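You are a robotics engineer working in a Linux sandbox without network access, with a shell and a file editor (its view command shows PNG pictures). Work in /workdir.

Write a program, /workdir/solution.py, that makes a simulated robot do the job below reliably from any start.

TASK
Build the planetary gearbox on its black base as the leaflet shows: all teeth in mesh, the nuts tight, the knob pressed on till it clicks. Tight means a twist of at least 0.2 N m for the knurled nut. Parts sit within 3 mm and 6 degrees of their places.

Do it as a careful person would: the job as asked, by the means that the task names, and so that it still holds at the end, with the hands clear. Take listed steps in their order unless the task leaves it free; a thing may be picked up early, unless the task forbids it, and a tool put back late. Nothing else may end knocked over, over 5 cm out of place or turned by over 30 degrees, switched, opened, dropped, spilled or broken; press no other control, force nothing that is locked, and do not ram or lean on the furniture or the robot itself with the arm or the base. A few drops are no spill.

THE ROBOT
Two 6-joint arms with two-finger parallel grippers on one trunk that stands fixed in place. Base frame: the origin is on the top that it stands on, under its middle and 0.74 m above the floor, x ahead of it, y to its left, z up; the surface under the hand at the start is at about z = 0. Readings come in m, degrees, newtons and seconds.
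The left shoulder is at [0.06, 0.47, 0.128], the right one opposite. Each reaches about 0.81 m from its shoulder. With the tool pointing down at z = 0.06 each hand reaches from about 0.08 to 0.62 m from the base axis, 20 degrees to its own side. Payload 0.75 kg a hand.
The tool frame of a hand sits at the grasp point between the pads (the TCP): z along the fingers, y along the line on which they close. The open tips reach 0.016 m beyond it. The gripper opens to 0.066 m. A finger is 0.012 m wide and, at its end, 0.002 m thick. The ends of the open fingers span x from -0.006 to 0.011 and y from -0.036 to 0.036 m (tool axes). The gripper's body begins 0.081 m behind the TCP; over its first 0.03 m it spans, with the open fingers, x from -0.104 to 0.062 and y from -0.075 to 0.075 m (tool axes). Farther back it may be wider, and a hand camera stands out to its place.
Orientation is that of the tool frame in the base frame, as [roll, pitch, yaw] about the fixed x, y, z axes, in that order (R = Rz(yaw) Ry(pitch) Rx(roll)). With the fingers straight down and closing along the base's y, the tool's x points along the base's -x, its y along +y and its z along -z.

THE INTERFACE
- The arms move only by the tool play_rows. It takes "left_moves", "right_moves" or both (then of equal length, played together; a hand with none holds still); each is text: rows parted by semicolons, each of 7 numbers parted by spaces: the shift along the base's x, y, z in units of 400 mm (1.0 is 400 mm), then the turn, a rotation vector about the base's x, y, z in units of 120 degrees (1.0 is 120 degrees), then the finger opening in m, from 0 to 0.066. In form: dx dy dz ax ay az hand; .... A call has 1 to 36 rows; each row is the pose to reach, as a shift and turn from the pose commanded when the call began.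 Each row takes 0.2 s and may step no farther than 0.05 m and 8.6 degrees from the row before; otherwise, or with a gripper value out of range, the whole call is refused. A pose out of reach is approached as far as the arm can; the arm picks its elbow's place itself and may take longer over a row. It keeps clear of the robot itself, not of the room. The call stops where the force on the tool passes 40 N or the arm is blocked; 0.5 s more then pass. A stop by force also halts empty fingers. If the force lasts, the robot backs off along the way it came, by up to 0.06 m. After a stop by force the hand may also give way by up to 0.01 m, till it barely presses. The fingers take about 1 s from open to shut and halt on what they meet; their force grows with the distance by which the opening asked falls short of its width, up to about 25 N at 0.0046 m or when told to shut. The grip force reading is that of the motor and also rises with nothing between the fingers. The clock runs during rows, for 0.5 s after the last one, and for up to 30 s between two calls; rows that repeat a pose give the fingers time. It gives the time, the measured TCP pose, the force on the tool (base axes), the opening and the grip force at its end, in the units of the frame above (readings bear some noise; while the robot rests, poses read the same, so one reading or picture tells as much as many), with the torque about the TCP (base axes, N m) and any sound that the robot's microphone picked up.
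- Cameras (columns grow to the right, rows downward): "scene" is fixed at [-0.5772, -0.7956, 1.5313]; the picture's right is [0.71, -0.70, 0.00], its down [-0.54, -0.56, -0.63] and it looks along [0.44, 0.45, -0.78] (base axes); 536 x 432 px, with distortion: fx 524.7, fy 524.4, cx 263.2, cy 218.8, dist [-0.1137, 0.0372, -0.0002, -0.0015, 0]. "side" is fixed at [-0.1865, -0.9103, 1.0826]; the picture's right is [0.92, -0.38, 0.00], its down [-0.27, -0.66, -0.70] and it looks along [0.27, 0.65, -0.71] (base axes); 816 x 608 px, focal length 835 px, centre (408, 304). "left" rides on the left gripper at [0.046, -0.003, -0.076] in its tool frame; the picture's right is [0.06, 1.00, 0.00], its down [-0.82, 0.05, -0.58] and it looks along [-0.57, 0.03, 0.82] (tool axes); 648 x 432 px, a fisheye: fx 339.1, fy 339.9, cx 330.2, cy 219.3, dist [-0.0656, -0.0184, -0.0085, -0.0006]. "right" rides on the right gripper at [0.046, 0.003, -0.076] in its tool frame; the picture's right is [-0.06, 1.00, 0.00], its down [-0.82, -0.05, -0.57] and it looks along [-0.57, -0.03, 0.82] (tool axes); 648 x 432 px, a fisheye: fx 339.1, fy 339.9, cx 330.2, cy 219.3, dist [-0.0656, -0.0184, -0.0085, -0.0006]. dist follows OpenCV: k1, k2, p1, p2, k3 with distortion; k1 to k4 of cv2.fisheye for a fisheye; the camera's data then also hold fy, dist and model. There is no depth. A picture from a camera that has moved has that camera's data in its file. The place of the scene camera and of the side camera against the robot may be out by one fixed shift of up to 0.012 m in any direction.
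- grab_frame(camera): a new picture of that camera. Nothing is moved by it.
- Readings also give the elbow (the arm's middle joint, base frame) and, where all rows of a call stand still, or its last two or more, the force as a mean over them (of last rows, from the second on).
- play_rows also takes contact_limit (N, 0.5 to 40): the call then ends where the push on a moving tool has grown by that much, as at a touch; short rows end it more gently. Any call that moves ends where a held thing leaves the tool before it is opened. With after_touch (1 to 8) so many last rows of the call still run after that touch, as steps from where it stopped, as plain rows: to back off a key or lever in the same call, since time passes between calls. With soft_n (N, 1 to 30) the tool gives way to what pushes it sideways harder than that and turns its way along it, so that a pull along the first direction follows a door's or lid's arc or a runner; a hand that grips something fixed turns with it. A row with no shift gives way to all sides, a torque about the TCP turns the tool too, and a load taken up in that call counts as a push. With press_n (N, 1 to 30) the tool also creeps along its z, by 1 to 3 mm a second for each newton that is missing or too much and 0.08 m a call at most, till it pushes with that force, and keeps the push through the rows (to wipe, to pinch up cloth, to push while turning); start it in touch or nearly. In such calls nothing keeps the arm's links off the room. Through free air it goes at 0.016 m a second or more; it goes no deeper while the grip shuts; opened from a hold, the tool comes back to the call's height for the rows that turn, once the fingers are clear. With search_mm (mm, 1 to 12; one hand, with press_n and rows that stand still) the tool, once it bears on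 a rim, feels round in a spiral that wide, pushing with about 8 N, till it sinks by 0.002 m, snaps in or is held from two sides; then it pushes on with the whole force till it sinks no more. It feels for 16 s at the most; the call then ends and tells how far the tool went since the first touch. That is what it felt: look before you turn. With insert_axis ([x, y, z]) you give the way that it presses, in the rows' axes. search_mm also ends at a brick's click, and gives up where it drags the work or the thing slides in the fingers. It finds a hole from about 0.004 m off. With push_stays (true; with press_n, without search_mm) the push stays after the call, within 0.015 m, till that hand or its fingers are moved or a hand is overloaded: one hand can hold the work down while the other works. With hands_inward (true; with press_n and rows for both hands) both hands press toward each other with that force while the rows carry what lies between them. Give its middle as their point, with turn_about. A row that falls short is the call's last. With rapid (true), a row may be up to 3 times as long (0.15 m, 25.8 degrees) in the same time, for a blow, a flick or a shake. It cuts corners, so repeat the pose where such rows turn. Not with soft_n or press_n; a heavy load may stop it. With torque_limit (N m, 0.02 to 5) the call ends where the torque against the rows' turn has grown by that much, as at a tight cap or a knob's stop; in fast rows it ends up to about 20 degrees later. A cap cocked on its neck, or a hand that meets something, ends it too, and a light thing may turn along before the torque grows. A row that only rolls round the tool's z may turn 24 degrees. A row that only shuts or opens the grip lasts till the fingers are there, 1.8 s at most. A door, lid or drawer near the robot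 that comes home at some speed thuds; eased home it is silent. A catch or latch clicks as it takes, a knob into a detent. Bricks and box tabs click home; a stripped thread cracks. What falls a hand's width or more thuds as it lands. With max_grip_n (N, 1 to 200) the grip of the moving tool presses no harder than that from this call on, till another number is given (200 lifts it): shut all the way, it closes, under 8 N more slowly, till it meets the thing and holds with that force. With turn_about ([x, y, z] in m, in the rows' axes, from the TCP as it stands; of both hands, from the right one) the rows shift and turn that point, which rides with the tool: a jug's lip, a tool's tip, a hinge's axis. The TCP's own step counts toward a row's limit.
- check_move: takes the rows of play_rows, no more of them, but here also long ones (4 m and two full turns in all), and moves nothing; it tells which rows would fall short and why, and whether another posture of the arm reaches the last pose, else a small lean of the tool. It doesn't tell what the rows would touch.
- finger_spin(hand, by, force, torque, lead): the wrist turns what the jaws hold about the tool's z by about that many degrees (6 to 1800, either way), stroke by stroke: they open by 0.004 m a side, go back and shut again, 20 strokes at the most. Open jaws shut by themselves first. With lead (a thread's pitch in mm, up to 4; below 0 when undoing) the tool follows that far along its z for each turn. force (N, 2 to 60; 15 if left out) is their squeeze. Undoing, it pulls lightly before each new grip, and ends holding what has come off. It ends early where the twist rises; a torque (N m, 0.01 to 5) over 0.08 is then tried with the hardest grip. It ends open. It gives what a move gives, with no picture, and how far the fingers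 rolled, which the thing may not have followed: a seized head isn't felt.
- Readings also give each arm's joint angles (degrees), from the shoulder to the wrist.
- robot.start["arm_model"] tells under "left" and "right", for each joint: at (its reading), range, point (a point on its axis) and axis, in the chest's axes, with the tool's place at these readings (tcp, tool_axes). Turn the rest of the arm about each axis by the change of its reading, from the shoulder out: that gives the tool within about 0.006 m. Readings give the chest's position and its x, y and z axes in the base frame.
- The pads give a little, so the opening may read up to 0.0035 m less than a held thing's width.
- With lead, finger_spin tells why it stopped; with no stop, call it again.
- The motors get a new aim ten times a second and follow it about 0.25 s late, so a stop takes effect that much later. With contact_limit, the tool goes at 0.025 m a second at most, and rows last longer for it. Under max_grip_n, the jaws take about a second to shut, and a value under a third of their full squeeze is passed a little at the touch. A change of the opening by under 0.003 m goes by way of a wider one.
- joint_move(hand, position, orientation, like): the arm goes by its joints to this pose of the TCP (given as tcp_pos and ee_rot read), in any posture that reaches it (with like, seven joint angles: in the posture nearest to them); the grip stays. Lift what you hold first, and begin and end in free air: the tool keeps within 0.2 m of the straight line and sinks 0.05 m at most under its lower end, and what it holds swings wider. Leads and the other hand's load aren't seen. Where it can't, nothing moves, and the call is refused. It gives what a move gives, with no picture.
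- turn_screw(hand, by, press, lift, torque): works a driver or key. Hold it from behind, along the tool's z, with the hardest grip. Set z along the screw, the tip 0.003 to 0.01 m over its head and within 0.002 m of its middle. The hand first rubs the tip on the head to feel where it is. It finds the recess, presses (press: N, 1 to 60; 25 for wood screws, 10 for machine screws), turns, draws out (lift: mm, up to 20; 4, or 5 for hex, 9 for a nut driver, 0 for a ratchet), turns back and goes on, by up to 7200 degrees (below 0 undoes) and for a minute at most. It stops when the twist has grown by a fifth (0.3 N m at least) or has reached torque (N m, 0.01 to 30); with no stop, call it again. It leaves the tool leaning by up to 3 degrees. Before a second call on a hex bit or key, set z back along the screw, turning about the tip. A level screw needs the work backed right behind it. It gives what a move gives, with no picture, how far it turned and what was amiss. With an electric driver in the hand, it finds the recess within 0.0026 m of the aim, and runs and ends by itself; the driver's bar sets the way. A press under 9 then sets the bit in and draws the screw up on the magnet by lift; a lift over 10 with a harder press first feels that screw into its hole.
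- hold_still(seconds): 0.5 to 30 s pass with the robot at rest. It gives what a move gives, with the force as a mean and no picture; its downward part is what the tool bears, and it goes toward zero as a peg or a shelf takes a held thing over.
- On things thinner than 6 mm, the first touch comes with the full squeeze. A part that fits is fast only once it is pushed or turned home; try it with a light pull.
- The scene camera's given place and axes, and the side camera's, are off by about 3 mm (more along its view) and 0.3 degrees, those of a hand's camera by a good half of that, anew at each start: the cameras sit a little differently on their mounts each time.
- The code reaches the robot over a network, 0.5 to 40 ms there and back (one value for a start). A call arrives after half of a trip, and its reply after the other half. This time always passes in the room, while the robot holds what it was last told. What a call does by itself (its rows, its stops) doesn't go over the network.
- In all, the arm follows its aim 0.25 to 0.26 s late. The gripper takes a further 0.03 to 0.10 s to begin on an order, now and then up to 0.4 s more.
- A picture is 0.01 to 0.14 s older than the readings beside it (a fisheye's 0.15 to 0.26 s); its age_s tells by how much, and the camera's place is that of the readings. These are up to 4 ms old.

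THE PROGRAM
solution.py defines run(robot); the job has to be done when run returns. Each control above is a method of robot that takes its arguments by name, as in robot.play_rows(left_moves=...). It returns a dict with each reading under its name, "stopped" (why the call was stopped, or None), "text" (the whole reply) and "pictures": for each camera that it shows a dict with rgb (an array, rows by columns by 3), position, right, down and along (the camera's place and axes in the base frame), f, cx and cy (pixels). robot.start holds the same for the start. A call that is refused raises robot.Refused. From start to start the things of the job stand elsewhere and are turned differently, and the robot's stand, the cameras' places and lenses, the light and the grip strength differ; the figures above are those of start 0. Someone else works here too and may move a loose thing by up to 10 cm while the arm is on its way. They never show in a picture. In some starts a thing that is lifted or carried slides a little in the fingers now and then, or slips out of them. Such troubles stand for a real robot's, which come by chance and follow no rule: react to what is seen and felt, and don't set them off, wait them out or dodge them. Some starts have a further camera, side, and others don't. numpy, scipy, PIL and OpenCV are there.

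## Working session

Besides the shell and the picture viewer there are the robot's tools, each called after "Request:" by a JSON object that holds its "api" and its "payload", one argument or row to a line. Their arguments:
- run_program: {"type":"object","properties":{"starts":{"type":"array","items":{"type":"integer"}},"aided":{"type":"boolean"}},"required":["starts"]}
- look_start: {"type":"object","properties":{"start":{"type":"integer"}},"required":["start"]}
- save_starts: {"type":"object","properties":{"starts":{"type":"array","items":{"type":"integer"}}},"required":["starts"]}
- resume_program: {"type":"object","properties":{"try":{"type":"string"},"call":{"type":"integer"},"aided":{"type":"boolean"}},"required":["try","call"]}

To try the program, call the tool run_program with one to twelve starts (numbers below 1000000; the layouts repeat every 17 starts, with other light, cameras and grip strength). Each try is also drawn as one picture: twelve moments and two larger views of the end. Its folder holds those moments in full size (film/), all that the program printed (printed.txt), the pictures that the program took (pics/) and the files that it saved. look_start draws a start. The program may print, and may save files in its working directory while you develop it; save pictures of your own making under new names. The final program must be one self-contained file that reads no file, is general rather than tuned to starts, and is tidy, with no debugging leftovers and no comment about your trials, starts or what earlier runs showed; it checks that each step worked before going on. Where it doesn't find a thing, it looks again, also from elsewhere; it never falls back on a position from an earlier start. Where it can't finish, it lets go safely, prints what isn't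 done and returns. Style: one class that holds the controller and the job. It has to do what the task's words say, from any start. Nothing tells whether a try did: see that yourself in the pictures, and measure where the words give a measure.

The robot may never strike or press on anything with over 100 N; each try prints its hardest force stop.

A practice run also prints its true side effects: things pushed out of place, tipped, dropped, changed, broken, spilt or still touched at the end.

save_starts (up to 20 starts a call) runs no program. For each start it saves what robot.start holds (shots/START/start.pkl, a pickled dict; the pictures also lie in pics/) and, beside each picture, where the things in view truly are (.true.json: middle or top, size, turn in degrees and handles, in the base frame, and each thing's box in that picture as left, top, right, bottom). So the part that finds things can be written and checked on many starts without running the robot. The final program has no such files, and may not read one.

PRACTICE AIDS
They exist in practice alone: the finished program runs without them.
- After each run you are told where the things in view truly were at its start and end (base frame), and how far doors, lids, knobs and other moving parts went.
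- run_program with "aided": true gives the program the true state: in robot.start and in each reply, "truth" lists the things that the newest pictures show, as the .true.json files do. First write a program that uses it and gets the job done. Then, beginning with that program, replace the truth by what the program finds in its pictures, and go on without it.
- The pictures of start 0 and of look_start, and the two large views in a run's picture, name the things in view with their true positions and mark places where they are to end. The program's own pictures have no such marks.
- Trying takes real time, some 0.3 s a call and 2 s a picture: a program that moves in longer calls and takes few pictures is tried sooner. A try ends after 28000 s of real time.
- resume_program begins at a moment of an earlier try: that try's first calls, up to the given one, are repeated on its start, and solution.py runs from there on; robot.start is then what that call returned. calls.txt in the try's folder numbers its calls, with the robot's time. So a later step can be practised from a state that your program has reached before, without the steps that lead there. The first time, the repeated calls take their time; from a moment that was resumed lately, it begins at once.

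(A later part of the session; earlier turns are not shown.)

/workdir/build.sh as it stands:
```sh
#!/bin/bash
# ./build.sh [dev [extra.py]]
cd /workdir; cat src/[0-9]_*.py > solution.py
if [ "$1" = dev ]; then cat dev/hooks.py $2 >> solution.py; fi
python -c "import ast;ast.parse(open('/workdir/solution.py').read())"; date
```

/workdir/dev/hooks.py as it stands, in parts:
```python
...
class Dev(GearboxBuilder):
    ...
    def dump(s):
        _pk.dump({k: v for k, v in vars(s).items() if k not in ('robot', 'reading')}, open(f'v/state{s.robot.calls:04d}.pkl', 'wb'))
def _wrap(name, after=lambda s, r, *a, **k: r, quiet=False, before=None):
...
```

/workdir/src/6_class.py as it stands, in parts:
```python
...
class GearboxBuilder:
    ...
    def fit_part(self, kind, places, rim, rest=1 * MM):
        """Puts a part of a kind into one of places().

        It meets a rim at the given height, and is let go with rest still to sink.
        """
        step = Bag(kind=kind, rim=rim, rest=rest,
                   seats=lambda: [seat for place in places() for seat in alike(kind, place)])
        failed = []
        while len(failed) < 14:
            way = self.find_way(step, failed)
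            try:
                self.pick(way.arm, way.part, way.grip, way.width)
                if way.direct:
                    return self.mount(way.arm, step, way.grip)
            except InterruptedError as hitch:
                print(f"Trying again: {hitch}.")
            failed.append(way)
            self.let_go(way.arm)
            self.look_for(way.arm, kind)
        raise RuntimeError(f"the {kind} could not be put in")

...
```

Request:
{"api": "run_program", "payload": {
  "starts": [8,13,14,7,5,4,3,2],
  "aided": true
}}

```text
start 8: the program ran to its end; ended at 64 s after 54 calls; force stops 0; side effects: none; picture: runs/024_start8/film.png
truly, at the start (base frame, m): bronze bush middle [0.176, -0.014, 0.008], turned -45.0 degrees; output carrier middle [0.068, 0.156, 0.017], turned -41.0 degrees; middle carrier middle [0.357, -0.188, 0.019], turned -97.0 degrees; planet gear middle [0.209, 0.182, 0.008], turned -155.0 degrees; planet gear middle [0.287, 0.1, 0.008], turned 116.0 degrees; planet gear middle [0.189, 0.281, 0.008], turned 176.0 degrees; planet gear middle [0.203, -0.413, 0.008], turned -101.0 degrees; planet gear middle [0.076, -0.32, 0.008], turned 70.0 degrees; planet gear middle [0.191, -0.207, 0.008], turned -171.0 degrees; ring gear middle [0.392, 0.366, 0.012], turned -62.0 degrees; ring gear middle [0.377, -0.341, 0.012], turned -61.0 degrees; sun gear middle [0.273, -0.158, 0.026], turned -11.0 degrees; gearbox cover middle [0.462, 0.177, 0.009], turned 6.0 degrees; knurled nut middle [0.484, -0.043, 0.008], turned 131.0 degrees; knurled nut middle [0.484, 0.055, 0.008], turned 14.0 degrees; knurled nut middle [0.514, -0.305, 0.008], turned -31.0 degrees
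truly, at the end (base frame, m): bronze bush middle [0.176, -0.014, 0.008], turned -45.0 degrees; output carrier middle [0.068, 0.156, 0.017], turned -41.0 degrees; middle carrier middle [0.357, -0.188, 0.019], turned -97.0 degrees; planet gear middle [0.209, 0.182, 0.008], turned -155.0 degrees; planet gear middle [0.287, 0.1, 0.008], turned 116.0 degrees; planet gear middle [0.189, 0.281, 0.008], turned 176.0 degrees; planet gear middle [0.203, -0.413, 0.008], turned -101.0 degrees; planet gear middle [0.076, -0.32, 0.008], turned 70.0 degrees; planet gear middle [0.191, -0.207, 0.008], turned -171.0 degrees; ring gear middle [0.392, 0.366, 0.012], turned -62.0 degrees; ring gear middle [0.377, -0.341, 0.012], turned -61.0 degrees; sun gear middle [0.273, -0.158, 0.026], turned -11.0 degrees; gearbox cover middle [0.462, 0.177, 0.009], turned 6.0 degrees; knurled nut middle [0.484, -0.043, 0.008], turned 131.0 degrees; knurled nut middle [0.484, 0.055, 0.008], turned 14.0 degrees; knurled nut middle [0.514, -0.305, 0.008], turned -31.0 degrees
^^^^^^^^^^^^^^^^^^^^^^^^^^^^^^^^^^^^^^^^^^^^^^^^^^^^^^^^^^^^^^^^^^^^^^^^^^^^^^^^^^^^
AttributeError: Can't get local object '_main.<locals>.dropping'

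built 0 real 82 cpu 17

start 13: the program ran to its end; ended at 64 s after 54 calls; force stops 0; side effects: none; picture: runs/024_start13/film.png
truly, at the start (base frame, m): bronze bush middle [0.286, 0.16, 0.008], turned 126.0 degrees; output carrier middle [0.404, 0.093, 0.017], turned -158.0 degrees; middle carrier middle [0.391, -0.199, 0.019], turned 99.0 degrees; planet gear middle [0.208, -0.003, 0.008], turned -15.0 degrees; planet gear middle [0.322, 0.055, 0.008], turned -9.0 degrees; planet gear middle [0.502, 0.119, 0.008], turned 8.0 degrees; planet gear middle [0.312, -0.27, 0.008], turned 172.0 degrees; planet gear middle [0.075, -0.23, 0.008], turned 0.0 degrees; planet gear middle [0.2, -0.357, 0.008], turned 27.0 degrees; ring gear middle [0.227, 0.382, 0.012], turned -143.0 degrees; ring gear middle [0.403, -0.451, 0.012], turned 130.0 degrees; sun gear middle [0.185, -0.454, 0.026], turned -42.0 degrees; gearbox cover middle [0.448, 0.23, 0.009], turned 6.0 degrees; knurled nut middle [0.461, -0.171, 0.008], turned 72.0 degrees; knurled nut middle [0.234, -0.243, 0.008], turned -80.0 degrees; knurled nut middle [0.263, -0.357, 0.008], turned -78.0 degrees
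truly, at the end (base frame, m): bronze bush middle [0.286, 0.16, 0.008], turned 126.0 degrees; output carrier middle [0.404, 0.093, 0.017], turned -158.0 degrees; middle carrier middle [0.391, -0.199, 0.019], turned 99.0 degrees; planet gear middle [0.208, -0.003, 0.008], turned -15.0 degrees; planet gear middle [0.322, 0.055, 0.008], turned -9.0 degrees; planet gear middle [0.502, 0.119, 0.008], turned 8.0 degrees; planet gear middle [0.312, -0.27, 0.008], turned 172.0 degrees; planet gear middle [0.075, -0.23, 0.008], turned 0.0 degrees; planet gear middle [0.2, -0.357, 0.008], turned 27.0 degrees; ring gear middle [0.227, 0.382, 0.012], turned -143.0 degrees; ring gear middle [0.403, -0.451, 0.012], turned 130.0 degrees; sun gear middle [0.185, -0.454, 0.026], turned -42.0 degrees; gearbox cover middle [0.448, 0.23, 0.009], turned 6.0 degrees; knurled nut middle [0.461, -0.171, 0.008], turned 72.0 degrees; knurled nut middle [0.234, -0.243, 0.008], turned -80.0 degrees; knurled nut middle [0.263, -0.357, 0.008], turned -78.0 degrees
^^^^^^^^^^^^^^^^^^^^^^^^^^^^^^^^^^^^^^^^^^^^^^^^^^^^^^^^^^^^^^^^^^^^^^^^^^^^^^^^^^^^
AttributeError: Can't get local object '_main.<locals>.dropping'

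built 0 real 90 cpu 18

start 14: the program ran to its end; ended at 64 s after 54 calls; force stops 0; side effects: none; picture: runs/024_start14/film.png
truly, at the start (base frame, m): bronze bush middle [0.002, 0.116, 0.008], turned -14.0 degrees; output carrier middle [0.434, -0.044, 0.017], turned 175.0 degrees; middle carrier middle [0.143, -0.25, 0.019], turned -7.0 degrees; planet gear middle [0.416, 0.099, 0.008], turned -20.0 degrees; planet gear middle [0.3, 0.417, 0.008], turned 4.0 degrees; planet gear middle [0.162, 0.37, 0.008], turned 177.0 degrees; planet gear middle [-0.006, -0.257, 0.008], turned -127.0 degrees; planet gear middle [0.25, 0.152, 0.008], turned -160.0 degrees; planet gear middle [0.284, -0.177, 0.008], turned -143.0 degrees; ring gear middle [0.324, 0.292, 0.012], turned -117.0 degrees; ring gear middle [0.322, -0.314, 0.012], turned 172.0 degrees; sun gear middle [0.204, -0.332, 0.026], turned 93.0 degrees; gearbox cover middle [0.437, 0.243, 0.009], turned 6.0 degrees; knurled nut middle [0.113, -0.098, 0.008], turned -28.0 degrees; knurled nut middle [0.44, -0.212, 0.008], turned 178.0 degrees; knurled nut middle [0.443, -0.287, 0.008], turned 18.0 degrees
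truly, at the end (base frame, m): bronze bush middle [0.002, 0.116, 0.008], turned -14.0 degrees; output carrier middle [0.434, -0.044, 0.017], turned 175.0 degrees; middle carrier middle [0.143, -0.25, 0.019], turned -7.0 degrees; planet gear middle [0.416, 0.099, 0.008], turned -20.0 degrees; planet gear middle [0.3, 0.417, 0.008], turned 4.0 degrees; planet gear middle [0.162, 0.37, 0.008], turned 177.0 degrees; planet gear middle [-0.006, -0.257, 0.008], turned -127.0 degrees; planet gear middle [0.25, 0.152, 0.008], turned -160.0 degrees; planet gear middle [0.284, -0.177, 0.008], turned -143.0 degrees; ring gear middle [0.324, 0.292, 0.012], turned -117.0 degrees; ring gear middle [0.322, -0.314, 0.012], turned 172.0 degrees; sun gear middle [0.204, -0.332, 0.026], turned 93.0 degrees; gearbox cover middle [0.437, 0.243, 0.009], turned 6.0 degrees; knurled nut middle [0.113, -0.098, 0.008], turned -28.0 degrees; knurled nut middle [0.44, -0.212, 0.008], turned 178.0 degrees; knurled nut middle [0.443, -0.287, 0.008], turned 18.0 degrees
^^^^^^^^^^^^^^^^^^^^^^^^^^^^^^^^^^^^^^^^^^^^^^^^^^^^^^^^^^^^^^^^^^^^^^^^^^^^^^^^^^^^
AttributeError: Can't get local object '_main.<locals>.dropping'

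built 0 real 88 cpu 20

start 7: the program ran to its end; ended at 63 s after 54 calls; force stops 0; side effects: none; picture: runs/024_start7/film.png
truly, at the start (base frame, m): bronze bush middle [0.477, -0.149, 0.008], turned -130.0 degrees; output carrier middle [0.337, 0.222, 0.017], turned -85.0 degrees; middle carrier middle [0.042, -0.237, 0.019], turned 138.0 degrees; planet gear middle [0.156, 0.338, 0.008], turned 132.0 degrees; planet gear middle [0.22, -0.038, 0.008], turned -98.0 degrees; planet gear middle [0.358, 0.344, 0.008], turned 56.0 degrees; planet gear middle [0.466, 0.061, 0.008], turned -128.0 degrees; planet gear middle [0.213, -0.184, 0.008], turned -133.0 degrees; planet gear middle [0.195, -0.098, 0.008], turned 55.0 degrees; ring gear middle [0.066, 0.188, 0.012], turned 80.0 degrees; ring gear middle [0.316, -0.322, 0.012], turned -174.0 degrees; sun gear middle [0.148, -0.014, 0.026], turned -114.0 degrees; gearbox cover middle [0.459, 0.178, 0.009], turned 1.0 degrees; knurled nut middle [0.366, -0.182, 0.008], turned -101.0 degrees; knurled nut middle [0.562, -0.328, 0.008], turned -120.0 degrees; knurled nut middle [0.48, -0.295, 0.008], turned 104.0 degrees
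truly, at the end (base frame, m): bronze bush middle [0.477, -0.149, 0.008], turned -130.0 degrees; output carrier middle [0.337, 0.222, 0.017], turned -85.0 degrees; middle carrier middle [0.042, -0.237, 0.019], turned 138.0 degrees; planet gear middle [0.156, 0.338, 0.008], turned 132.0 degrees; planet gear middle [0.22, -0.038, 0.008], turned -98.0 degrees; planet gear middle [0.358, 0.344, 0.008], turned 56.0 degrees; planet gear middle [0.466, 0.061, 0.008], turned -128.0 degrees; planet gear middle [0.213, -0.184, 0.008], turned -133.0 degrees; planet gear middle [0.195, -0.098, 0.008], turned 55.0 degrees; ring gear middle [0.066, 0.188, 0.012], turned 80.0 degrees; ring gear middle [0.316, -0.322, 0.012], turned -174.0 degrees; sun gear middle [0.148, -0.014, 0.026], turned -114.0 degrees; gearbox cover middle [0.459, 0.178, 0.009], turned 1.0 degrees; knurled nut middle [0.366, -0.182, 0.008], turned -101.0 degrees; knurled nut middle [0.562, -0.328, 0.008], turned -120.0 degrees; knurled nut middle [0.48, -0.295, 0.008], turned 104.0 degrees
^^^^^^^^^^^^^^^^^^^^^^^^^^^^^^^^^^^^^^^^^^^^^^^^^^^^^^^^^^^^^^^^^^^^^^^^^^^^^^^^^^^^
AttributeError: Can't get local object '_main.<locals>.dropping'

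built 0 real 90 cpu 19

start 5: the program ran to its end; ended at 63 s after 54 calls; force stops 0; side effects: none; picture: runs/024_start5/film.png
truly, at the start (base frame, m): bronze bush middle [0.269, 0.159, 0.008], turned -174.0 degrees; output carrier middle [0.179, -0.131, 0.017], turned 25.0 degrees; middle carrier middle [0.432, -0.182, 0.019], turned 72.0 degrees; planet gear middle [0.238, 0.007, 0.008], turned 140.0 degrees; planet gear middle [0.465, -0.011, 0.008], turned 76.0 degrees; planet gear middle [0.185, 0.37, 0.008], turned 137.0 degrees; planet gear middle [0.099, -0.313, 0.008], turned 124.0 degrees; planet gear middle [0.094, -0.223, 0.008], turned 70.0 degrees; planet gear middle [0.323, -0.178, 0.008], turned 126.0 degrees; ring gear middle [0.47, 0.302, 0.012], turned -106.0 degrees; ring gear middle [0.407, -0.33, 0.012], turned -167.0 degrees; sun gear middle [0.263, -0.271, 0.026], turned -110.0 degrees; gearbox cover middle [0.433, 0.195, 0.009], turned 28.0 degrees; knurled nut middle [0.434, 0.075, 0.008], turned 93.0 degrees; knurled nut middle [0.528, -0.34, 0.008], turned 146.0 degrees; knurled nut middle [0.186, -0.208, 0.008], turned -5.0 degrees
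truly, at the end (base frame, m): bronze bush middle [0.269, 0.159, 0.008], turned -174.0 degrees; output carrier middle [0.179, -0.131, 0.017], turned 25.0 degrees; middle carrier middle [0.432, -0.182, 0.019], turned 72.0 degrees; planet gear middle [0.238, 0.007, 0.008], turned 140.0 degrees; planet gear middle [0.465, -0.011, 0.008], turned 76.0 degrees; planet gear middle [0.185, 0.37, 0.008], turned 137.0 degrees; planet gear middle [0.099, -0.313, 0.008], turned 124.0 degrees; planet gear middle [0.094, -0.223, 0.008], turned 70.0 degrees; planet gear middle [0.323, -0.178, 0.008], turned 126.0 degrees; ring gear middle [0.47, 0.302, 0.012], turned -106.0 degrees; ring gear middle [0.407, -0.33, 0.012], turned -167.0 degrees; sun gear middle [0.263, -0.271, 0.026], turned -110.0 degrees; gearbox cover middle [0.433, 0.195, 0.009], turned 28.0 degrees; knurled nut middle [0.434, 0.075, 0.008], turned 93.0 degrees; knurled nut middle [0.528, -0.34, 0.008], turned 146.0 degrees; knurled nut middle [0.186, -0.208, 0.008], turned -5.0 degrees
^^^^^^^^^^^^^^^^^^^^^^^^^^^^^^^^^^^^^^^^^^^^^^^^^^^^^^^^^^^^^^^^^^^^^^^^^^^^^^^^^^^^
AttributeError: Can't get local object '_main.<locals>.dropping'

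built 0 real 100 cpu 21

start 4: the program ran to its end; ended at 65 s after 54 calls; force stops 0; side effects: none; picture: runs/024_start4/film.png
truly, at the start (base frame, m): bronze bush middle [0.215, 0.042, 0.008], turned 32.0 degrees; output carrier middle [0.356, 0.075, 0.017], turned 175.0 degrees; middle carrier middle [0.326, -0.196, 0.019], turned 166.0 degrees; planet gear middle [0.131, 0.162, 0.008], turned 87.0 degrees; planet gear middle [0.187, 0.341, 0.008], turned -41.0 degrees; planet gear middle [0.228, 0.208, 0.008], turned 5.0 degrees; planet gear middle [0.096, -0.185, 0.008], turned -74.0 degrees; planet gear middle [0.164, -0.115, 0.008], turned 59.0 degrees; planet gear middle [0.14, -0.305, 0.008], turned 142.0 degrees; ring gear middle [0.47, 0.359, 0.012], turned -73.0 degrees; ring gear middle [0.505, -0.415, 0.012], turned 146.0 degrees; sun gear middle [0.5, -0.075, 0.026], turned 142.0 degrees; gearbox cover middle [0.395, 0.194, 0.009], turned 5.0 degrees; knurled nut middle [0.43, 0.054, 0.008], turned 124.0 degrees; knurled nut middle [0.456, -0.166, 0.008], turned 136.0 degrees; knurled nut middle [0.276, -0.309, 0.008], turned -101.0 degrees
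truly, at the end (base frame, m): bronze bush middle [0.215, 0.042, 0.008], turned 32.0 degrees; output carrier middle [0.356, 0.075, 0.017], turned 175.0 degrees; middle carrier middle [0.326, -0.196, 0.019], turned 166.0 degrees; planet gear middle [0.131, 0.162, 0.008], turned 87.0 degrees; planet gear middle [0.187, 0.341, 0.008], turned -41.0 degrees; planet gear middle [0.228, 0.208, 0.008], turned 5.0 degrees; planet gear middle [0.096, -0.185, 0.008], turned -74.0 degrees; planet gear middle [0.164, -0.115, 0.008], turned 59.0 degrees; planet gear middle [0.14, -0.305, 0.008], turned 142.0 degrees; ring gear middle [0.47, 0.359, 0.012], turned -73.0 degrees; ring gear middle [0.505, -0.415, 0.012], turned 146.0 degrees; sun gear middle [0.5, -0.075, 0.026], turned 142.0 degrees; gearbox cover middle [0.395, 0.194, 0.009], turned 5.0 degrees; knurled nut middle [0.43, 0.054, 0.008], turned 124.0 degrees; knurled nut middle [0.456, -0.166, 0.008], turned 136.0 degrees; knurled nut middle [0.276, -0.309, 0.008], turned -101.0 degrees
^^^^^^^^^^^^^^^^^^^^^^^^^^^^^^^^^^^^^^^^^^^^^^^^^^^^^^^^^^^^^^^^^^^^^^^^^^^^^^^^^^^^
AttributeError: Can't get local object '_main.<locals>.dropping'

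built 0 real 81 cpu 16

start 3: the program ran to its end; ended at 64 s after 54 calls; force stops 0; side effects: none; picture: runs/024_start3/film.png
truly, at the start (base frame, m): bronze bush middle [0.128, 0.3, 0.008], turned 14.0 degrees; output carrier middle [0.483, -0.023, 0.017], turned 127.0 degrees; middle carrier middle [0.091, -0.314, 0.019], turned -2.0 degrees; planet gear middle [0.494, 0.069, 0.008], turned -49.0 degrees; planet gear middle [0.2, 0.109, 0.008], turned 68.0 degrees; planet gear middle [0.292, 0.071, 0.008], turned -95.0 degrees; planet gear middle [0.394, -0.185, 0.008], turned -159.0 degrees; planet gear middle [0.241, -0.405, 0.008], turned -68.0 degrees; planet gear middle [0.235, -0.125, 0.008], turned 177.0 degrees; ring gear middle [0.337, 0.19, 0.012], turned -68.0 degrees; ring gear middle [0.425, -0.434, 0.012], turned -6.0 degrees; sun gear middle [0.155, -0.119, 0.026], turned -147.0 degrees; gearbox cover middle [0.467, 0.209, 0.009], turned 1.0 degrees; knurled nut middle [0.311, -0.197, 0.008], turned 50.0 degrees; knurled nut middle [0.368, -0.257, 0.008], turned -35.0 degrees; knurled nut middle [0.49, -0.115, 0.008], turned 113.0 degrees
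truly, at the end (base frame, m): bronze bush middle [0.128, 0.3, 0.008], turned 14.0 degrees; output carrier middle [0.483, -0.023, 0.017], turned 127.0 degrees; middle carrier middle [0.091, -0.314, 0.019], turned -2.0 degrees; planet gear middle [0.494, 0.069, 0.008], turned -49.0 degrees; planet gear middle [0.2, 0.109, 0.008], turned 68.0 degrees; planet gear middle [0.292, 0.071, 0.008], turned -95.0 degrees; planet gear middle [0.394, -0.185, 0.008], turned -159.0 degrees; planet gear middle [0.241, -0.405, 0.008], turned -68.0 degrees; planet gear middle [0.235, -0.125, 0.008], turned 177.0 degrees; ring gear middle [0.337, 0.19, 0.012], turned -68.0 degrees; ring gear middle [0.425, -0.434, 0.012], turned -6.0 degrees; sun gear middle [0.155, -0.119, 0.026], turned -147.0 degrees; gearbox cover middle [0.467, 0.209, 0.009], turned 1.0 degrees; knurled nut middle [0.311, -0.197, 0.008], turned 50.0 degrees; knurled nut middle [0.368, -0.257, 0.008], turned -35.0 degrees; knurled nut middle [0.49, -0.115, 0.008], turned 113.0 degrees
^^^^^^^^^^^^^^^^^^^^^^^^^^^^^^^^^^^^^^^^^^^^^^^^^^^^^^^^^^^^^^^^^^^^^^^^^^^^^^^^^^^^
AttributeError: Can't get local object '_main.<locals>.dropping'

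built 0 real 81 cpu 15

start 2: the program ran to its end; ended at 63 s after 54 calls; force stops 0; side effects: none; picture: runs/024_start2/film.png
truly, at the start (base frame, m): bronze bush middle [0.072, 0.092, 0.008], turned -2.0 degrees; output carrier middle [0.488, -0.011, 0.017], turned 7.0 degrees; middle carrier middle [0.241, 0.001, 0.019], turned 175.0 degrees; planet gear middle [0.367, 0.075, 0.008], turned -100.0 degrees; planet gear middle [0.441, 0.07, 0.008], turned 1.0 degrees; planet gear middle [0.28, 0.158, 0.008], turned 126.0 degrees; planet gear middle [0.381, -0.239, 0.008], turned 36.0 degrees; planet gear middle [0.217, -0.196, 0.008], turned 58.0 degrees; planet gear middle [0.293, -0.363, 0.008], turned 33.0 degrees; ring gear middle [0.449, 0.297, 0.012], turned -82.0 degrees; ring gear middle [0.52, -0.425, 0.012], turned -102.0 degrees; sun gear middle [0.463, -0.176, 0.026], turned -130.0 degrees; gearbox cover middle [0.47, 0.181, 0.009], turned 0.0 degrees; knurled nut middle [0.397, -0.341, 0.008], turned 164.0 degrees; knurled nut middle [0.468, -0.278, 0.008], turned 23.0 degrees; knurled nut middle [0.508, -0.101, 0.008], turned -144.0 degrees
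truly, at the end (base frame, m): bronze bush middle [0.072, 0.092, 0.008], turned -2.0 degrees; output carrier middle [0.488, -0.011, 0.017], turned 7.0 degrees; middle carrier middle [0.241, 0.001, 0.019], turned 175.0 degrees; planet gear middle [0.367, 0.075, 0.008], turned -100.0 degrees; planet gear middle [0.441, 0.07, 0.008], turned 1.0 degrees; planet gear middle [0.28, 0.158, 0.008], turned 126.0 degrees; planet gear middle [0.381, -0.239, 0.008], turned 36.0 degrees; planet gear middle [0.217, -0.196, 0.008], turned 58.0 degrees; planet gear middle [0.293, -0.363, 0.008], turned 33.0 degrees; ring gear middle [0.449, 0.297, 0.012], turned -82.0 degrees; ring gear middle [0.52, -0.425, 0.012], turned -102.0 degrees; sun gear middle [0.463, -0.176, 0.026], turned -130.0 degrees; gearbox cover middle [0.47, 0.181, 0.009], turned 0.0 degrees; knurled nut middle [0.397, -0.341, 0.008], turned 164.0 degrees; knurled nut middle [0.468, -0.278, 0.008], turned 23.0 degrees; knurled nut middle [0.508, -0.101, 0.008], turned -144.0 degrees
^^^^^^^^^^^^^^^^^^^^^^^^^^^^^^^^^^^^^^^^^^^^^^^^^^^^^^^^^^^^^^^^^^^^^^^^^^^^^^^^^^^^
AttributeError: Can't get local object '_main.<locals>.dropping'

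built 0 real 79 cpu 15
```

```bash
cd /workdir && sed -i "s/if k not in ('robot', 'reading')}/if k not in ('robot', 'reading') and not callable(v)}/" dev/hooks.py && rm -rf runs/024_*/v && ./build.sh dev dev/x_drop.py; sed -i 's/while len(failed) < 14/while len(failed) < 7/' solution.py; python -m pyflakes solution.py 2>/dev/null | head; grep -h get_bearings runs/024_*/dev.txt | grep -o "'[a-z ?@0-9]*')"
```

```text
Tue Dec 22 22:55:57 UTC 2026
'bu co co? kn mi nu nu nu? ou pl pl pl pl pl pl ri ri su')
'bu co kn mi nu nu nu nu nu? ou pl pl pl pl pl ri ri su')
'bu co kn mi nu nu nu? ou pl pl pl pl pl pl ri ri su')
'bu co kn mi nu nu nu nu? ou pl pl pl pl pl pl ri ri su')
'bu co kn mi nu nu? nu? ou pl pl pl pl pl pl ri ri su')
'bu co kn mi nu nu? nu? ou pl pl pl pl pl pl pl? ri ri su')
'bu co kn mi nu nu nu? ou pl pl pl pl pl pl ri ri su')
'bu co kn mi nu? nu? nu? ou pl pl pl pl pl pl ri ri su')
```

Request:
{"api": "run_program", "payload": {
  "starts": [8,13,14,7,5,4,3,2],
  "aided": true
}}

```text
start 8: the program ran to its end; ended at 1233 s after 891 calls; force stops 0; side effects: none; picture: runs/025_start8/film.png
truly, at the start (base frame, m): bronze bush middle [0.176, -0.014, 0.008], turned -45.0 degrees; output carrier middle [0.068, 0.156, 0.017], turned -41.0 degrees; middle carrier middle [0.357, -0.188, 0.019], turned -97.0 degrees; planet gear middle [0.209, 0.182, 0.008], turned -155.0 degrees; planet gear middle [0.287, 0.1, 0.008], turned 116.0 degrees; planet gear middle [0.189, 0.281, 0.008], turned 176.0 degrees; planet gear middle [0.203, -0.413, 0.008], turned -101.0 degrees; planet gear middle [0.076, -0.32, 0.008], turned 70.0 degrees; planet gear middle [0.191, -0.207, 0.008], turned -171.0 degrees; ring gear middle [0.392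, 0.366, 0.012], turned -62.0 degrees; ring gear middle [0.377, -0.341, 0.012], turned -61.0 degrees; sun gear middle [0.273, -0.158, 0.026], turned -11.0 degrees; gearbox cover middle [0.462, 0.177, 0.009], turned 6.0 degrees; knurled nut middle [0.484, -0.043, 0.008], turned 131.0 degrees; knurled nut middle [0.484, 0.055, 0.008], turned 14.0 degrees; knurled nut middle [0.514, -0.305, 0.008], turned -31.0 degrees
truly, at the end (base frame, m): bronze bush middle [0.348, -0.05, 0.024], turned -82.0 degrees; output carrier middle [0.34, -0.051, 0.035], turned -179.0 degrees; middle carrier middle [0.351, -0.057, 0.055], turned -57.0 degrees; planet gear middle [0.363, -0.076, 0.067], turned 163.0 degrees; planet gear middle [0.361, -0.024, 0.067], turned 102.0 degrees; planet gear middle [0.317, -0.053, 0.067], turned 34.0 degrees; planet gear middle [0.318, -0.051, 0.045], turned -139.0 degrees; planet gear middle [0.363, -0.076, 0.045], turned -74.0 degrees; planet gear middle [0.362, -0.024, 0.045], turned -167.0 degrees; ring gear middle [0.357, -0.05, 0.066], turned -90.0 degrees; ring gear middle [0.358, -0.05, 0.042], turned -90.0 degrees; sun gear middle [0.342, -0.058, 0.089], turned -32.0 degrees; gearbox cover middle [0.462, 0.177, 0.009], turned 6.0 degrees; knurled nut middle [0.484, -0.043, 0.008], turned 131.0 degrees; knurled nut middle [0.484, 0.055, 0.008], turned 14.0 degrees; knurled nut middle [0.514, -0.305, 0.008], turned -31.0 degrees
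Trying again: the sun is not in its seat.
Trying again: the sun is not where it was.
Stopped: no sun is to be found within reach.
Not fitted: sun, cover, nut, nut, nut, knob.
built 11 real 1233 cpu 248

start 13: the program ran to its end; ended at 992 s after 740 calls; force stops 0; side effects: none; picture: runs/025_start13/film.png
truly, at the start (base frame, m): bronze bush middle [0.286, 0.16, 0.008], turned 126.0 degrees; output carrier middle [0.404, 0.093, 0.017], turned -158.0 degrees; middle carrier middle [0.391, -0.199, 0.019], turned 99.0 degrees; planet gear middle [0.208, -0.003, 0.008], turned -15.0 degrees; planet gear middle [0.322, 0.055, 0.008], turned -9.0 degrees; planet gear middle [0.502, 0.119, 0.008], turned 8.0 degrees; planet gear middle [0.312, -0.27, 0.008], turned 172.0 degrees; planet gear middle [0.075, -0.23, 0.008], turned 0.0 degrees; planet gear middle [0.2, -0.357, 0.008], turned 27.0 degrees; ring gear middle [0.227, 0.382, 0.012], turned -143.0 degrees; ring gear middle [0.403, -0.451, 0.012], turned 130.0 degrees; sun gear middle [0.185, -0.454, 0.026], turned -42.0 degrees; gearbox cover middle [0.448, 0.23, 0.009], turned 6.0 degrees; knurled nut middle [0.461, -0.171, 0.008], turned 72.0 degrees; knurled nut middle [0.234, -0.243, 0.008], turned -80.0 degrees; knurled nut middle [0.263, -0.357, 0.008], turned -78.0 degrees
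truly, at the end (base frame, m): bronze bush middle [0.348, -0.05, 0.024], turned 78.0 degrees; output carrier middle [0.353, -0.056, 0.035], turned -55.0 degrees; middle carrier middle [0.342, -0.048, 0.055], turned 169.0 degrees; planet gear middle [0.369, -0.027, 0.067], turned -19.0 degrees; planet gear middle [0.32, -0.043, 0.067], turned 72.0 degrees; planet gear middle [0.359, -0.078, 0.067], turned -27.0 degrees; planet gear middle [0.366, -0.074, 0.045], turned -87.0 degrees; planet gear middle [0.361, -0.023, 0.045], turned -21.0 degrees; planet gear middle [0.318, -0.052, 0.045], turned -24.0 degrees; ring gear middle [0.343, -0.058, 0.066], turned 150.0 degrees; ring gear middle [0.343, -0.058, 0.042], turned 150.0 degrees; sun gear middle [0.351, -0.057, 0.094], turned 71.0 degrees; gearbox cover middle [0.448, 0.23, 0.009], turned 6.0 degrees; knurled nut middle [0.461, -0.171, 0.008], turned 72.0 degrees; knurled nut middle [0.234, -0.243, 0.008], turned -80.0 degrees; knurled nut middle [0.263, -0.357, 0.008], turned -78.0 degrees
Trying again: the right hand does not get to its place.
Trying again: the sun is not in its seat.
Stopped: no sun is to be found within reach.
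Not fitted: sun, cover, nut, nut, nut, knob.
built 11 real 1065 cpu 164

start 14: the program ran to its end; ended at 1437 s after 1015 calls; force stops 0; side effects: none; picture: runs/025_start14/film.png
truly, at the start (base frame, m): bronze bush middle [0.002, 0.116, 0.008], turned -14.0 degrees; output carrier middle [0.434, -0.044, 0.017], turned 175.0 degrees; middle carrier middle [0.143, -0.25, 0.019], turned -7.0 degrees; planet gear middle [0.416, 0.099, 0.008], turned -20.0 degrees; planet gear middle [0.3, 0.417, 0.008], turned 4.0 degrees; planet gear middle [0.162, 0.37, 0.008], turned 177.0 degrees; planet gear middle [-0.006, -0.257, 0.008], turned -127.0 degrees; planet gear middle [0.25, 0.152, 0.008], turned -160.0 degrees; planet gear middle [0.284, -0.177, 0.008], turned -143.0 degrees; ring gear middle [0.324, 0.292, 0.012], turned -117.0 degrees; ring gear middle [0.322, -0.314, 0.012], turned 172.0 degrees; sun gear middle [0.204, -0.332, 0.026], turned 93.0 degrees; gearbox cover middle [0.437, 0.243, 0.009], turned 6.0 degrees; knurled nut middle [0.113, -0.098, 0.008], turned -28.0 degrees; knurled nut middle [0.44, -0.212, 0.008], turned 178.0 degrees; knurled nut middle [0.443, -0.287, 0.008], turned 18.0 degrees
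truly, at the end (base frame, m): bronze bush middle [0.298, 0.0, 0.024], turned -80.0 degrees; output carrier middle [0.302, -0.007, 0.035], turned -63.0 degrees; middle carrier middle [0.304, 0.006, 0.055], turned 47.0 degrees; planet gear middle [0.268, 0.002, 0.045], turned 24.0 degrees; planet gear middle [0.315, 0.025, 0.045], turned 111.0 degrees; planet gear middle [0.307, -0.028, 0.067], turned -49.0 degrees; planet gear middle [0.312, -0.027, 0.045], turned -100.0 degrees; planet gear middle [0.319, 0.022, 0.067], turned 9.0 degrees; planet gear middle [0.269, 0.007, 0.067], turned -169.0 degrees; ring gear middle [0.308, 0.0, 0.067], turned -90.0 degrees; ring gear middle [0.308, 0.0, 0.042], turned -90.0 degrees; sun gear middle [0.298, 0.0, 0.084], turned 129.0 degrees; gearbox cover middle [0.29, 0.014, 0.088], turned 30.0 degrees; knurled nut middle [0.543, -0.49, 0.012], turned -136.0 degrees; knurled nut middle [0.238, 0.103, 0.008], turned -7.0 degrees; knurled nut middle [0.265, -0.056, 0.092], turned -63.0 degrees
Trying again: the nut is not in its seat.
Trying again: the nut is not between the fingers.
Trying again: the nut is not in its seat.
Trying again: the nut has moved.
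Trying again: the nut has moved.
Trying again: the nut has moved.
Trying again: the nut has moved.
Trying again: the nut is not in its seat.
Stopped: the nut could not be put in.
Not fitted: nut, nut, knob.
built 14 real 1603 cpu 415

start 7: the program ran to its end; ended at 1152 s after 812 calls; force stops 7, the hardest at 42 N; side effects: none; picture: runs/025_start7/film.png
truly, at the start (base frame, m): bronze bush middle [0.477, -0.149, 0.008], turned -130.0 degrees; output carrier middle [0.337, 0.222, 0.017], turned -85.0 degrees; middle carrier middle [0.042, -0.237, 0.019], turned 138.0 degrees; planet gear middle [0.156, 0.338, 0.008], turned 132.0 degrees; planet gear middle [0.22, -0.038, 0.008], turned -98.0 degrees; planet gear middle [0.358, 0.344, 0.008], turned 56.0 degrees; planet gear middle [0.466, 0.061, 0.008], turned -128.0 degrees; planet gear middle [0.213, -0.184, 0.008], turned -133.0 degrees; planet gear middle [0.195, -0.098, 0.008], turned 55.0 degrees; ring gear middle [0.066, 0.188, 0.012], turned 80.0 degrees; ring gear middle [0.316, -0.322, 0.012], turned -174.0 degrees; sun gear middle [0.148, -0.014, 0.026], turned -114.0 degrees; gearbox cover middle [0.459, 0.178, 0.009], turned 1.0 degrees; knurled nut middle [0.366, -0.182, 0.008], turned -101.0 degrees; knurled nut middle [0.562, -0.328, 0.008], turned -120.0 degrees; knurled nut middle [0.48, -0.295, 0.008], turned 104.0 degrees
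truly, at the end (base frame, m): bronze bush middle [0.348, -0.05, 0.024], turned -148.0 degrees; output carrier middle [0.351, -0.043, 0.035], turned 64.0 degrees; middle carrier middle [0.353, -0.044, 0.055], turned 47.0 degrees; planet gear middle [0.357, -0.078, 0.067], turned -80.0 degrees; planet gear middle [0.361, -0.023, 0.045], turned -113.0 degrees; planet gear middle [0.319, -0.043, 0.067], turned -140.0 degrees; planet gear middle [0.368, -0.028, 0.067], turned -140.0 degrees; planet gear middle [0.318, -0.052, 0.045], turned 157.0 degrees; planet gear middle [0.365, -0.075, 0.045], turned 126.0 degrees; ring gear middle [0.343, -0.058, 0.066], turned 150.0 degrees; ring gear middle [0.343, -0.058, 0.042], turned 150.0 degrees; sun gear middle [0.348, -0.05, 0.084], turned -170.0 degrees; gearbox cover middle [0.34, -0.064, 0.087], turned 150.0 degrees; knurled nut middle [0.366, -0.182, 0.008], turned -101.0 degrees; knurled nut middle [0.562, -0.328, 0.008], turned -120.0 degrees; knurled nut middle [0.48, -0.295, 0.008], turned 104.0 degrees
Trying again: the planet is not in its seat.
Trying again: the right hand does not get to its place.
Trying again: the right hand does not get to its place.
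Trying again: the right hand does not get to its place.
Trying again: the planet is not in its seat.
Trying again: the sun is not in its seat.
Stopped: window done.
Not fitted: nut, nut, nut, knob.
built 13 real 1199 cpu 175

start 5: the program ran to its end; ended at 1009 s after 711 calls; force stops 10, the hardest at 46 N; side effects: none; picture: runs/025_start5/film.png
truly, at the start (base frame, m): bronze bush middle [0.269, 0.159, 0.008], turned -174.0 degrees; output carrier middle [0.179, -0.131, 0.017], turned 25.0 degrees; middle carrier middle [0.432, -0.182, 0.019], turned 72.0 degrees; planet gear middle [0.238, 0.007, 0.008], turned 140.0 degrees; planet gear middle [0.465, -0.011, 0.008], turned 76.0 degrees; planet gear middle [0.185, 0.37, 0.008], turned 137.0 degrees; planet gear middle [0.099, -0.313, 0.008], turned 124.0 degrees; planet gear middle [0.094, -0.223, 0.008], turned 70.0 degrees; planet gear middle [0.323, -0.178, 0.008], turned 126.0 degrees; ring gear middle [0.47, 0.302, 0.012], turned -106.0 degrees; ring gear middle [0.407, -0.33, 0.012], turned -167.0 degrees; sun gear middle [0.263, -0.271, 0.026], turned -110.0 degrees; gearbox cover middle [0.433, 0.195, 0.009], turned 28.0 degrees; knurled nut middle [0.434, 0.075, 0.008], turned 93.0 degrees; knurled nut middle [0.528, -0.34, 0.008], turned 146.0 degrees; knurled nut middle [0.186, -0.208, 0.008], turned -5.0 degrees
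truly, at the end (base frame, m): bronze bush middle [0.348, -0.05, 0.024], turned 152.0 degrees; output carrier middle [0.351, -0.043, 0.035], turned 69.0 degrees; middle carrier middle [0.349, -0.043, 0.055], turned 95.0 degrees; planet gear middle [0.327, -0.034, 0.067], turned -57.0 degrees; planet gear middle [0.465, -0.011, 0.008], turned 76.0 degrees; planet gear middle [0.185, 0.37, 0.008], turned 137.0 degrees; planet gear middle [0.367, -0.073, 0.045], turned 145.0 degrees; planet gear middle [0.36, -0.022, 0.045], turned 32.0 degrees; planet gear middle [0.319, -0.055, 0.045], turned 54.0 degrees; ring gear middle [0.358, -0.05, 0.042], turned -90.0 degrees; ring gear middle [0.357, -0.05, 0.066], turned -90.0 degrees; sun gear middle [0.263, -0.271, 0.026], turned -110.0 degrees; gearbox cover middle [0.433, 0.195, 0.009], turned 28.0 degrees; knurled nut middle [0.434, 0.075, 0.008], turned 93.0 degrees; knurled nut middle [0.528, -0.34, 0.008], turned 146.0 degrees; knurled nut middle [0.186, -0.208, 0.008], turned -5.0 degrees
Trying again: the ring is not where it was.
Trying again: the middle carrier is not in its seat.
Trying again: the planet is not in its seat.
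Trying again: the planet is not between the fingers.
Trying again: the right hand does not get to its place.
Trying again: the right hand does not get to its place.
Trying again: the planet is not between the fingers.
Trying again: the left hand does not get to its place.
Trying again: the left hand does not get to its place.
Stopped: the planet could not be put in.
Not fitted: planet, planet, planet, sun, cover, nut, nut, nut, knob.
built 8 real 1244 cpu 223

start 4: the program ran to its end; ended at 1028 s after 699 calls; force stops 0; side effects: none; picture: runs/025_start4/film.png
truly, at the start (base frame, m): bronze bush middle [0.215, 0.042, 0.008], turned 32.0 degrees; output carrier middle [0.356, 0.075, 0.017], turned 175.0 degrees; middle carrier middle [0.326, -0.196, 0.019], turned 166.0 degrees; planet gear middle [0.131, 0.162, 0.008], turned 87.0 degrees; planet gear middle [0.187, 0.341, 0.008], turned -41.0 degrees; planet gear middle [0.228, 0.208, 0.008], turned 5.0 degrees; planet gear middle [0.096, -0.185, 0.008], turned -74.0 degrees; planet gear middle [0.164, -0.115, 0.008], turned 59.0 degrees; planet gear middle [0.14, -0.305, 0.008], turned 142.0 degrees; ring gear middle [0.47, 0.359, 0.012], turned -73.0 degrees; ring gear middle [0.505, -0.415, 0.012], turned 146.0 degrees; sun gear middle [0.5, -0.075, 0.026], turned 142.0 degrees; gearbox cover middle [0.395, 0.194, 0.009], turned 5.0 degrees; knurled nut middle [0.43, 0.054, 0.008], turned 124.0 degrees; knurled nut middle [0.456, -0.166, 0.008], turned 136.0 degrees; knurled nut middle [0.276, -0.309, 0.008], turned -101.0 degrees
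truly, at the end (base frame, m): bronze bush middle [0.348, -0.05, 0.024], turned 3.0 degrees; output carrier middle [0.352, -0.057, 0.035], turned -58.0 degrees; middle carrier middle [0.34, -0.053, 0.055], turned -174.0 degrees; planet gear middle [0.359, -0.025, 0.067], turned -120.0 degrees; planet gear middle [0.187, 0.341, 0.008], turned -41.0 degrees; planet gear middle [0.228, 0.208, 0.008], turned 5.0 degrees; planet gear middle [0.362, -0.024, 0.045], turned -107.0 degrees; planet gear middle [0.363, -0.076, 0.045], turned 105.0 degrees; planet gear middle [0.318, -0.052, 0.045], turned 69.0 degrees; ring gear middle [0.358, -0.05, 0.066], turned -90.0 degrees; ring gear middle [0.343, -0.059, 0.042], turned 150.0 degrees; sun gear middle [0.5, -0.075, 0.026], turned 142.0 degrees; gearbox cover middle [0.395, 0.194, 0.009], turned 5.0 degrees; knurled nut middle [0.43, 0.054, 0.008], turned 124.0 degrees; knurled nut middle [0.456, -0.166, 0.008], turned 136.0 degrees; knurled nut middle [0.276, -0.309, 0.008], turned -101.0 degrees
Trying again: the bush sits badly in the fingers.
Trying again: the planet does not go in.
Trying again: the planet is not in its seat.
Trying again: the middle carrier is not in its seat.
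Trying again: the middle carrier is not where it was.
Trying again: the ring is not in its seat.
Stopped: window done.
Not fitted: planet, planet, sun, cover, nut, nut, nut, knob.
built 9 real 1182 cpu 295

start 3: the program ran to its end; ended at 1096 s after 757 calls; force stops 0; side effects: none; picture: runs/025_start3/film.png
truly, at the start (base frame, m): bronze bush middle [0.128, 0.3, 0.008], turned 14.0 degrees; output carrier middle [0.483, -0.023, 0.017], turned 127.0 degrees; middle carrier middle [0.091, -0.314, 0.019], turned -2.0 degrees; planet gear middle [0.494, 0.069, 0.008], turned -49.0 degrees; planet gear middle [0.2, 0.109, 0.008], turned 68.0 degrees; planet gear middle [0.292, 0.071, 0.008], turned -95.0 degrees; planet gear middle [0.394, -0.185, 0.008], turned -159.0 degrees; planet gear middle [0.241, -0.405, 0.008], turned -68.0 degrees; planet gear middle [0.235, -0.125, 0.008], turned 177.0 degrees; ring gear middle [0.337, 0.19, 0.012], turned -68.0 degrees; ring gear middle [0.425, -0.434, 0.012], turned -6.0 degrees; sun gear middle [0.155, -0.119, 0.026], turned -147.0 degrees; gearbox cover middle [0.467, 0.209, 0.009], turned 1.0 degrees; knurled nut middle [0.311, -0.197, 0.008], turned 50.0 degrees; knurled nut middle [0.368, -0.257, 0.008], turned -35.0 degrees; knurled nut middle [0.49, -0.115, 0.008], turned 113.0 degrees
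truly, at the end (base frame, m): bronze bush middle [0.348, -0.05, 0.024], turned -136.0 degrees; output carrier middle [0.352, -0.044, 0.035], turned 57.0 degrees; middle carrier middle [0.091, -0.314, 0.019], turned -2.0 degrees; planet gear middle [0.494, 0.069, 0.008], turned -49.0 degrees; planet gear middle [0.2, 0.109, 0.008], turned 68.0 degrees; planet gear middle [0.292, 0.071, 0.008], turned -95.0 degrees; planet gear middle [0.362, -0.076, 0.045], turned 82.0 degrees; planet gear middle [0.318, -0.048, 0.045], turned -69.0 degrees; planet gear middle [0.364, -0.025, 0.045], turned 171.0 degrees; ring gear middle [0.337, 0.19, 0.012], turned -68.0 degrees; ring gear middle [0.344, -0.042, 0.042], turned 30.0 degrees; sun gear middle [0.155, -0.119, 0.026], turned -147.0 degrees; gearbox cover middle [0.467, 0.209, 0.009], turned 1.0 degrees; knurled nut middle [0.311, -0.197, 0.008], turned 50.0 degrees; knurled nut middle [0.368, -0.257, 0.008], turned -35.0 degrees; knurled nut middle [0.49, -0.115, 0.008], turned 113.0 degrees
Trying again: the bush is not between the fingers.
Trying again: the bush is not in its seat.
Trying again: the output carrier is not between the fingers.
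Trying again: the output carrier is not where it was.
Trying again: the ring is not in its seat.
Trying again: the planet is not in its seat.
Trying again: the planet is not in its seat.
Trying again: the planet is not in its seat.
Stopped: window done.
Not fitted: middle carrier, ring, planet, planet, planet, sun, cover, nut, nut, nut, knob.
built 6 real 1021 cpu 233

start 2: the program ran to its end; ended at 1260 s after 846 calls; force stops 5, the hardest at 42 N; side effects: none; picture: runs/025_start2/film.png
truly, at the start (base frame, m): bronze bush middle [0.072, 0.092, 0.008], turned -2.0 degrees; output carrier middle [0.488, -0.011, 0.017], turned 7.0 degrees; middle carrier middle [0.241, 0.001, 0.019], turned 175.0 degrees; planet gear middle [0.367, 0.075, 0.008], turned -100.0 degrees; planet gear middle [0.441, 0.07, 0.008], turned 1.0 degrees; planet gear middle [0.28, 0.158, 0.008], turned 126.0 degrees; planet gear middle [0.381, -0.239, 0.008], turned 36.0 degrees; planet gear middle [0.217, -0.196, 0.008], turned 58.0 degrees; planet gear middle [0.293, -0.363, 0.008], turned 33.0 degrees; ring gear middle [0.449, 0.297, 0.012], turned -82.0 degrees; ring gear middle [0.52, -0.425, 0.012], turned -102.0 degrees; sun gear middle [0.463, -0.176, 0.026], turned -130.0 degrees; gearbox cover middle [0.47, 0.181, 0.009], turned 0.0 degrees; knurled nut middle [0.397, -0.341, 0.008], turned 164.0 degrees; knurled nut middle [0.468, -0.278, 0.008], turned 23.0 degrees; knurled nut middle [0.508, -0.101, 0.008], turned -144.0 degrees
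truly, at the end (base frame, m): bronze bush middle [0.348, -0.05, 0.024], turned 6.0 degrees; output carrier middle [0.341, -0.049, 0.035], turned 172.0 degrees; middle carrier middle [0.241, 0.001, 0.019], turned 175.0 degrees; planet gear middle [0.367, 0.075, 0.008], turned -100.0 degrees; planet gear middle [0.359, -0.078, 0.045], turned -146.0 degrees; planet gear middle [0.28, 0.158, 0.008], turned 126.0 degrees; planet gear middle [0.038, 0.229, 0.008], turned 14.0 degrees; planet gear middle [0.367, -0.027, 0.045], turned 3.0 degrees; planet gear middle [0.319, -0.046, 0.045], turned 119.0 degrees; ring gear middle [0.449, 0.297, 0.012], turned -82.0 degrees; ring gear middle [0.358, -0.05, 0.042], turned -90.0 degrees; sun gear middle [0.463, -0.176, 0.026], turned -130.0 degrees; gearbox cover middle [0.47, 0.181, 0.009], turned 0.0 degrees; knurled nut middle [0.397, -0.341, 0.008], turned 164.0 degrees; knurled nut middle [0.468, -0.278, 0.008], turned 23.0 degrees; knurled nut middle [0.508, -0.101, 0.008], turned -144.0 degrees
Trying again: the bush sits badly in the fingers.
Trying again: the bush is not in its seat.
Trying again: the output carrier is not in its seat.
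Trying again: the output carrier has moved.
Trying again: the ring is not in its seat.
Trying again: the planet is not in its seat.
Trying again: the planet is not in its seat.
Trying again: the right hand does not get to its place.
Trying again: the right hand does not get to its place.
Trying again: the planet is not in its seat.
Stopped: window done.
Not fitted: middle carrier, ring, planet, planet, planet, sun, cover, nut, nut, nut, knob.
built 6 real 1227 cpu 303
```

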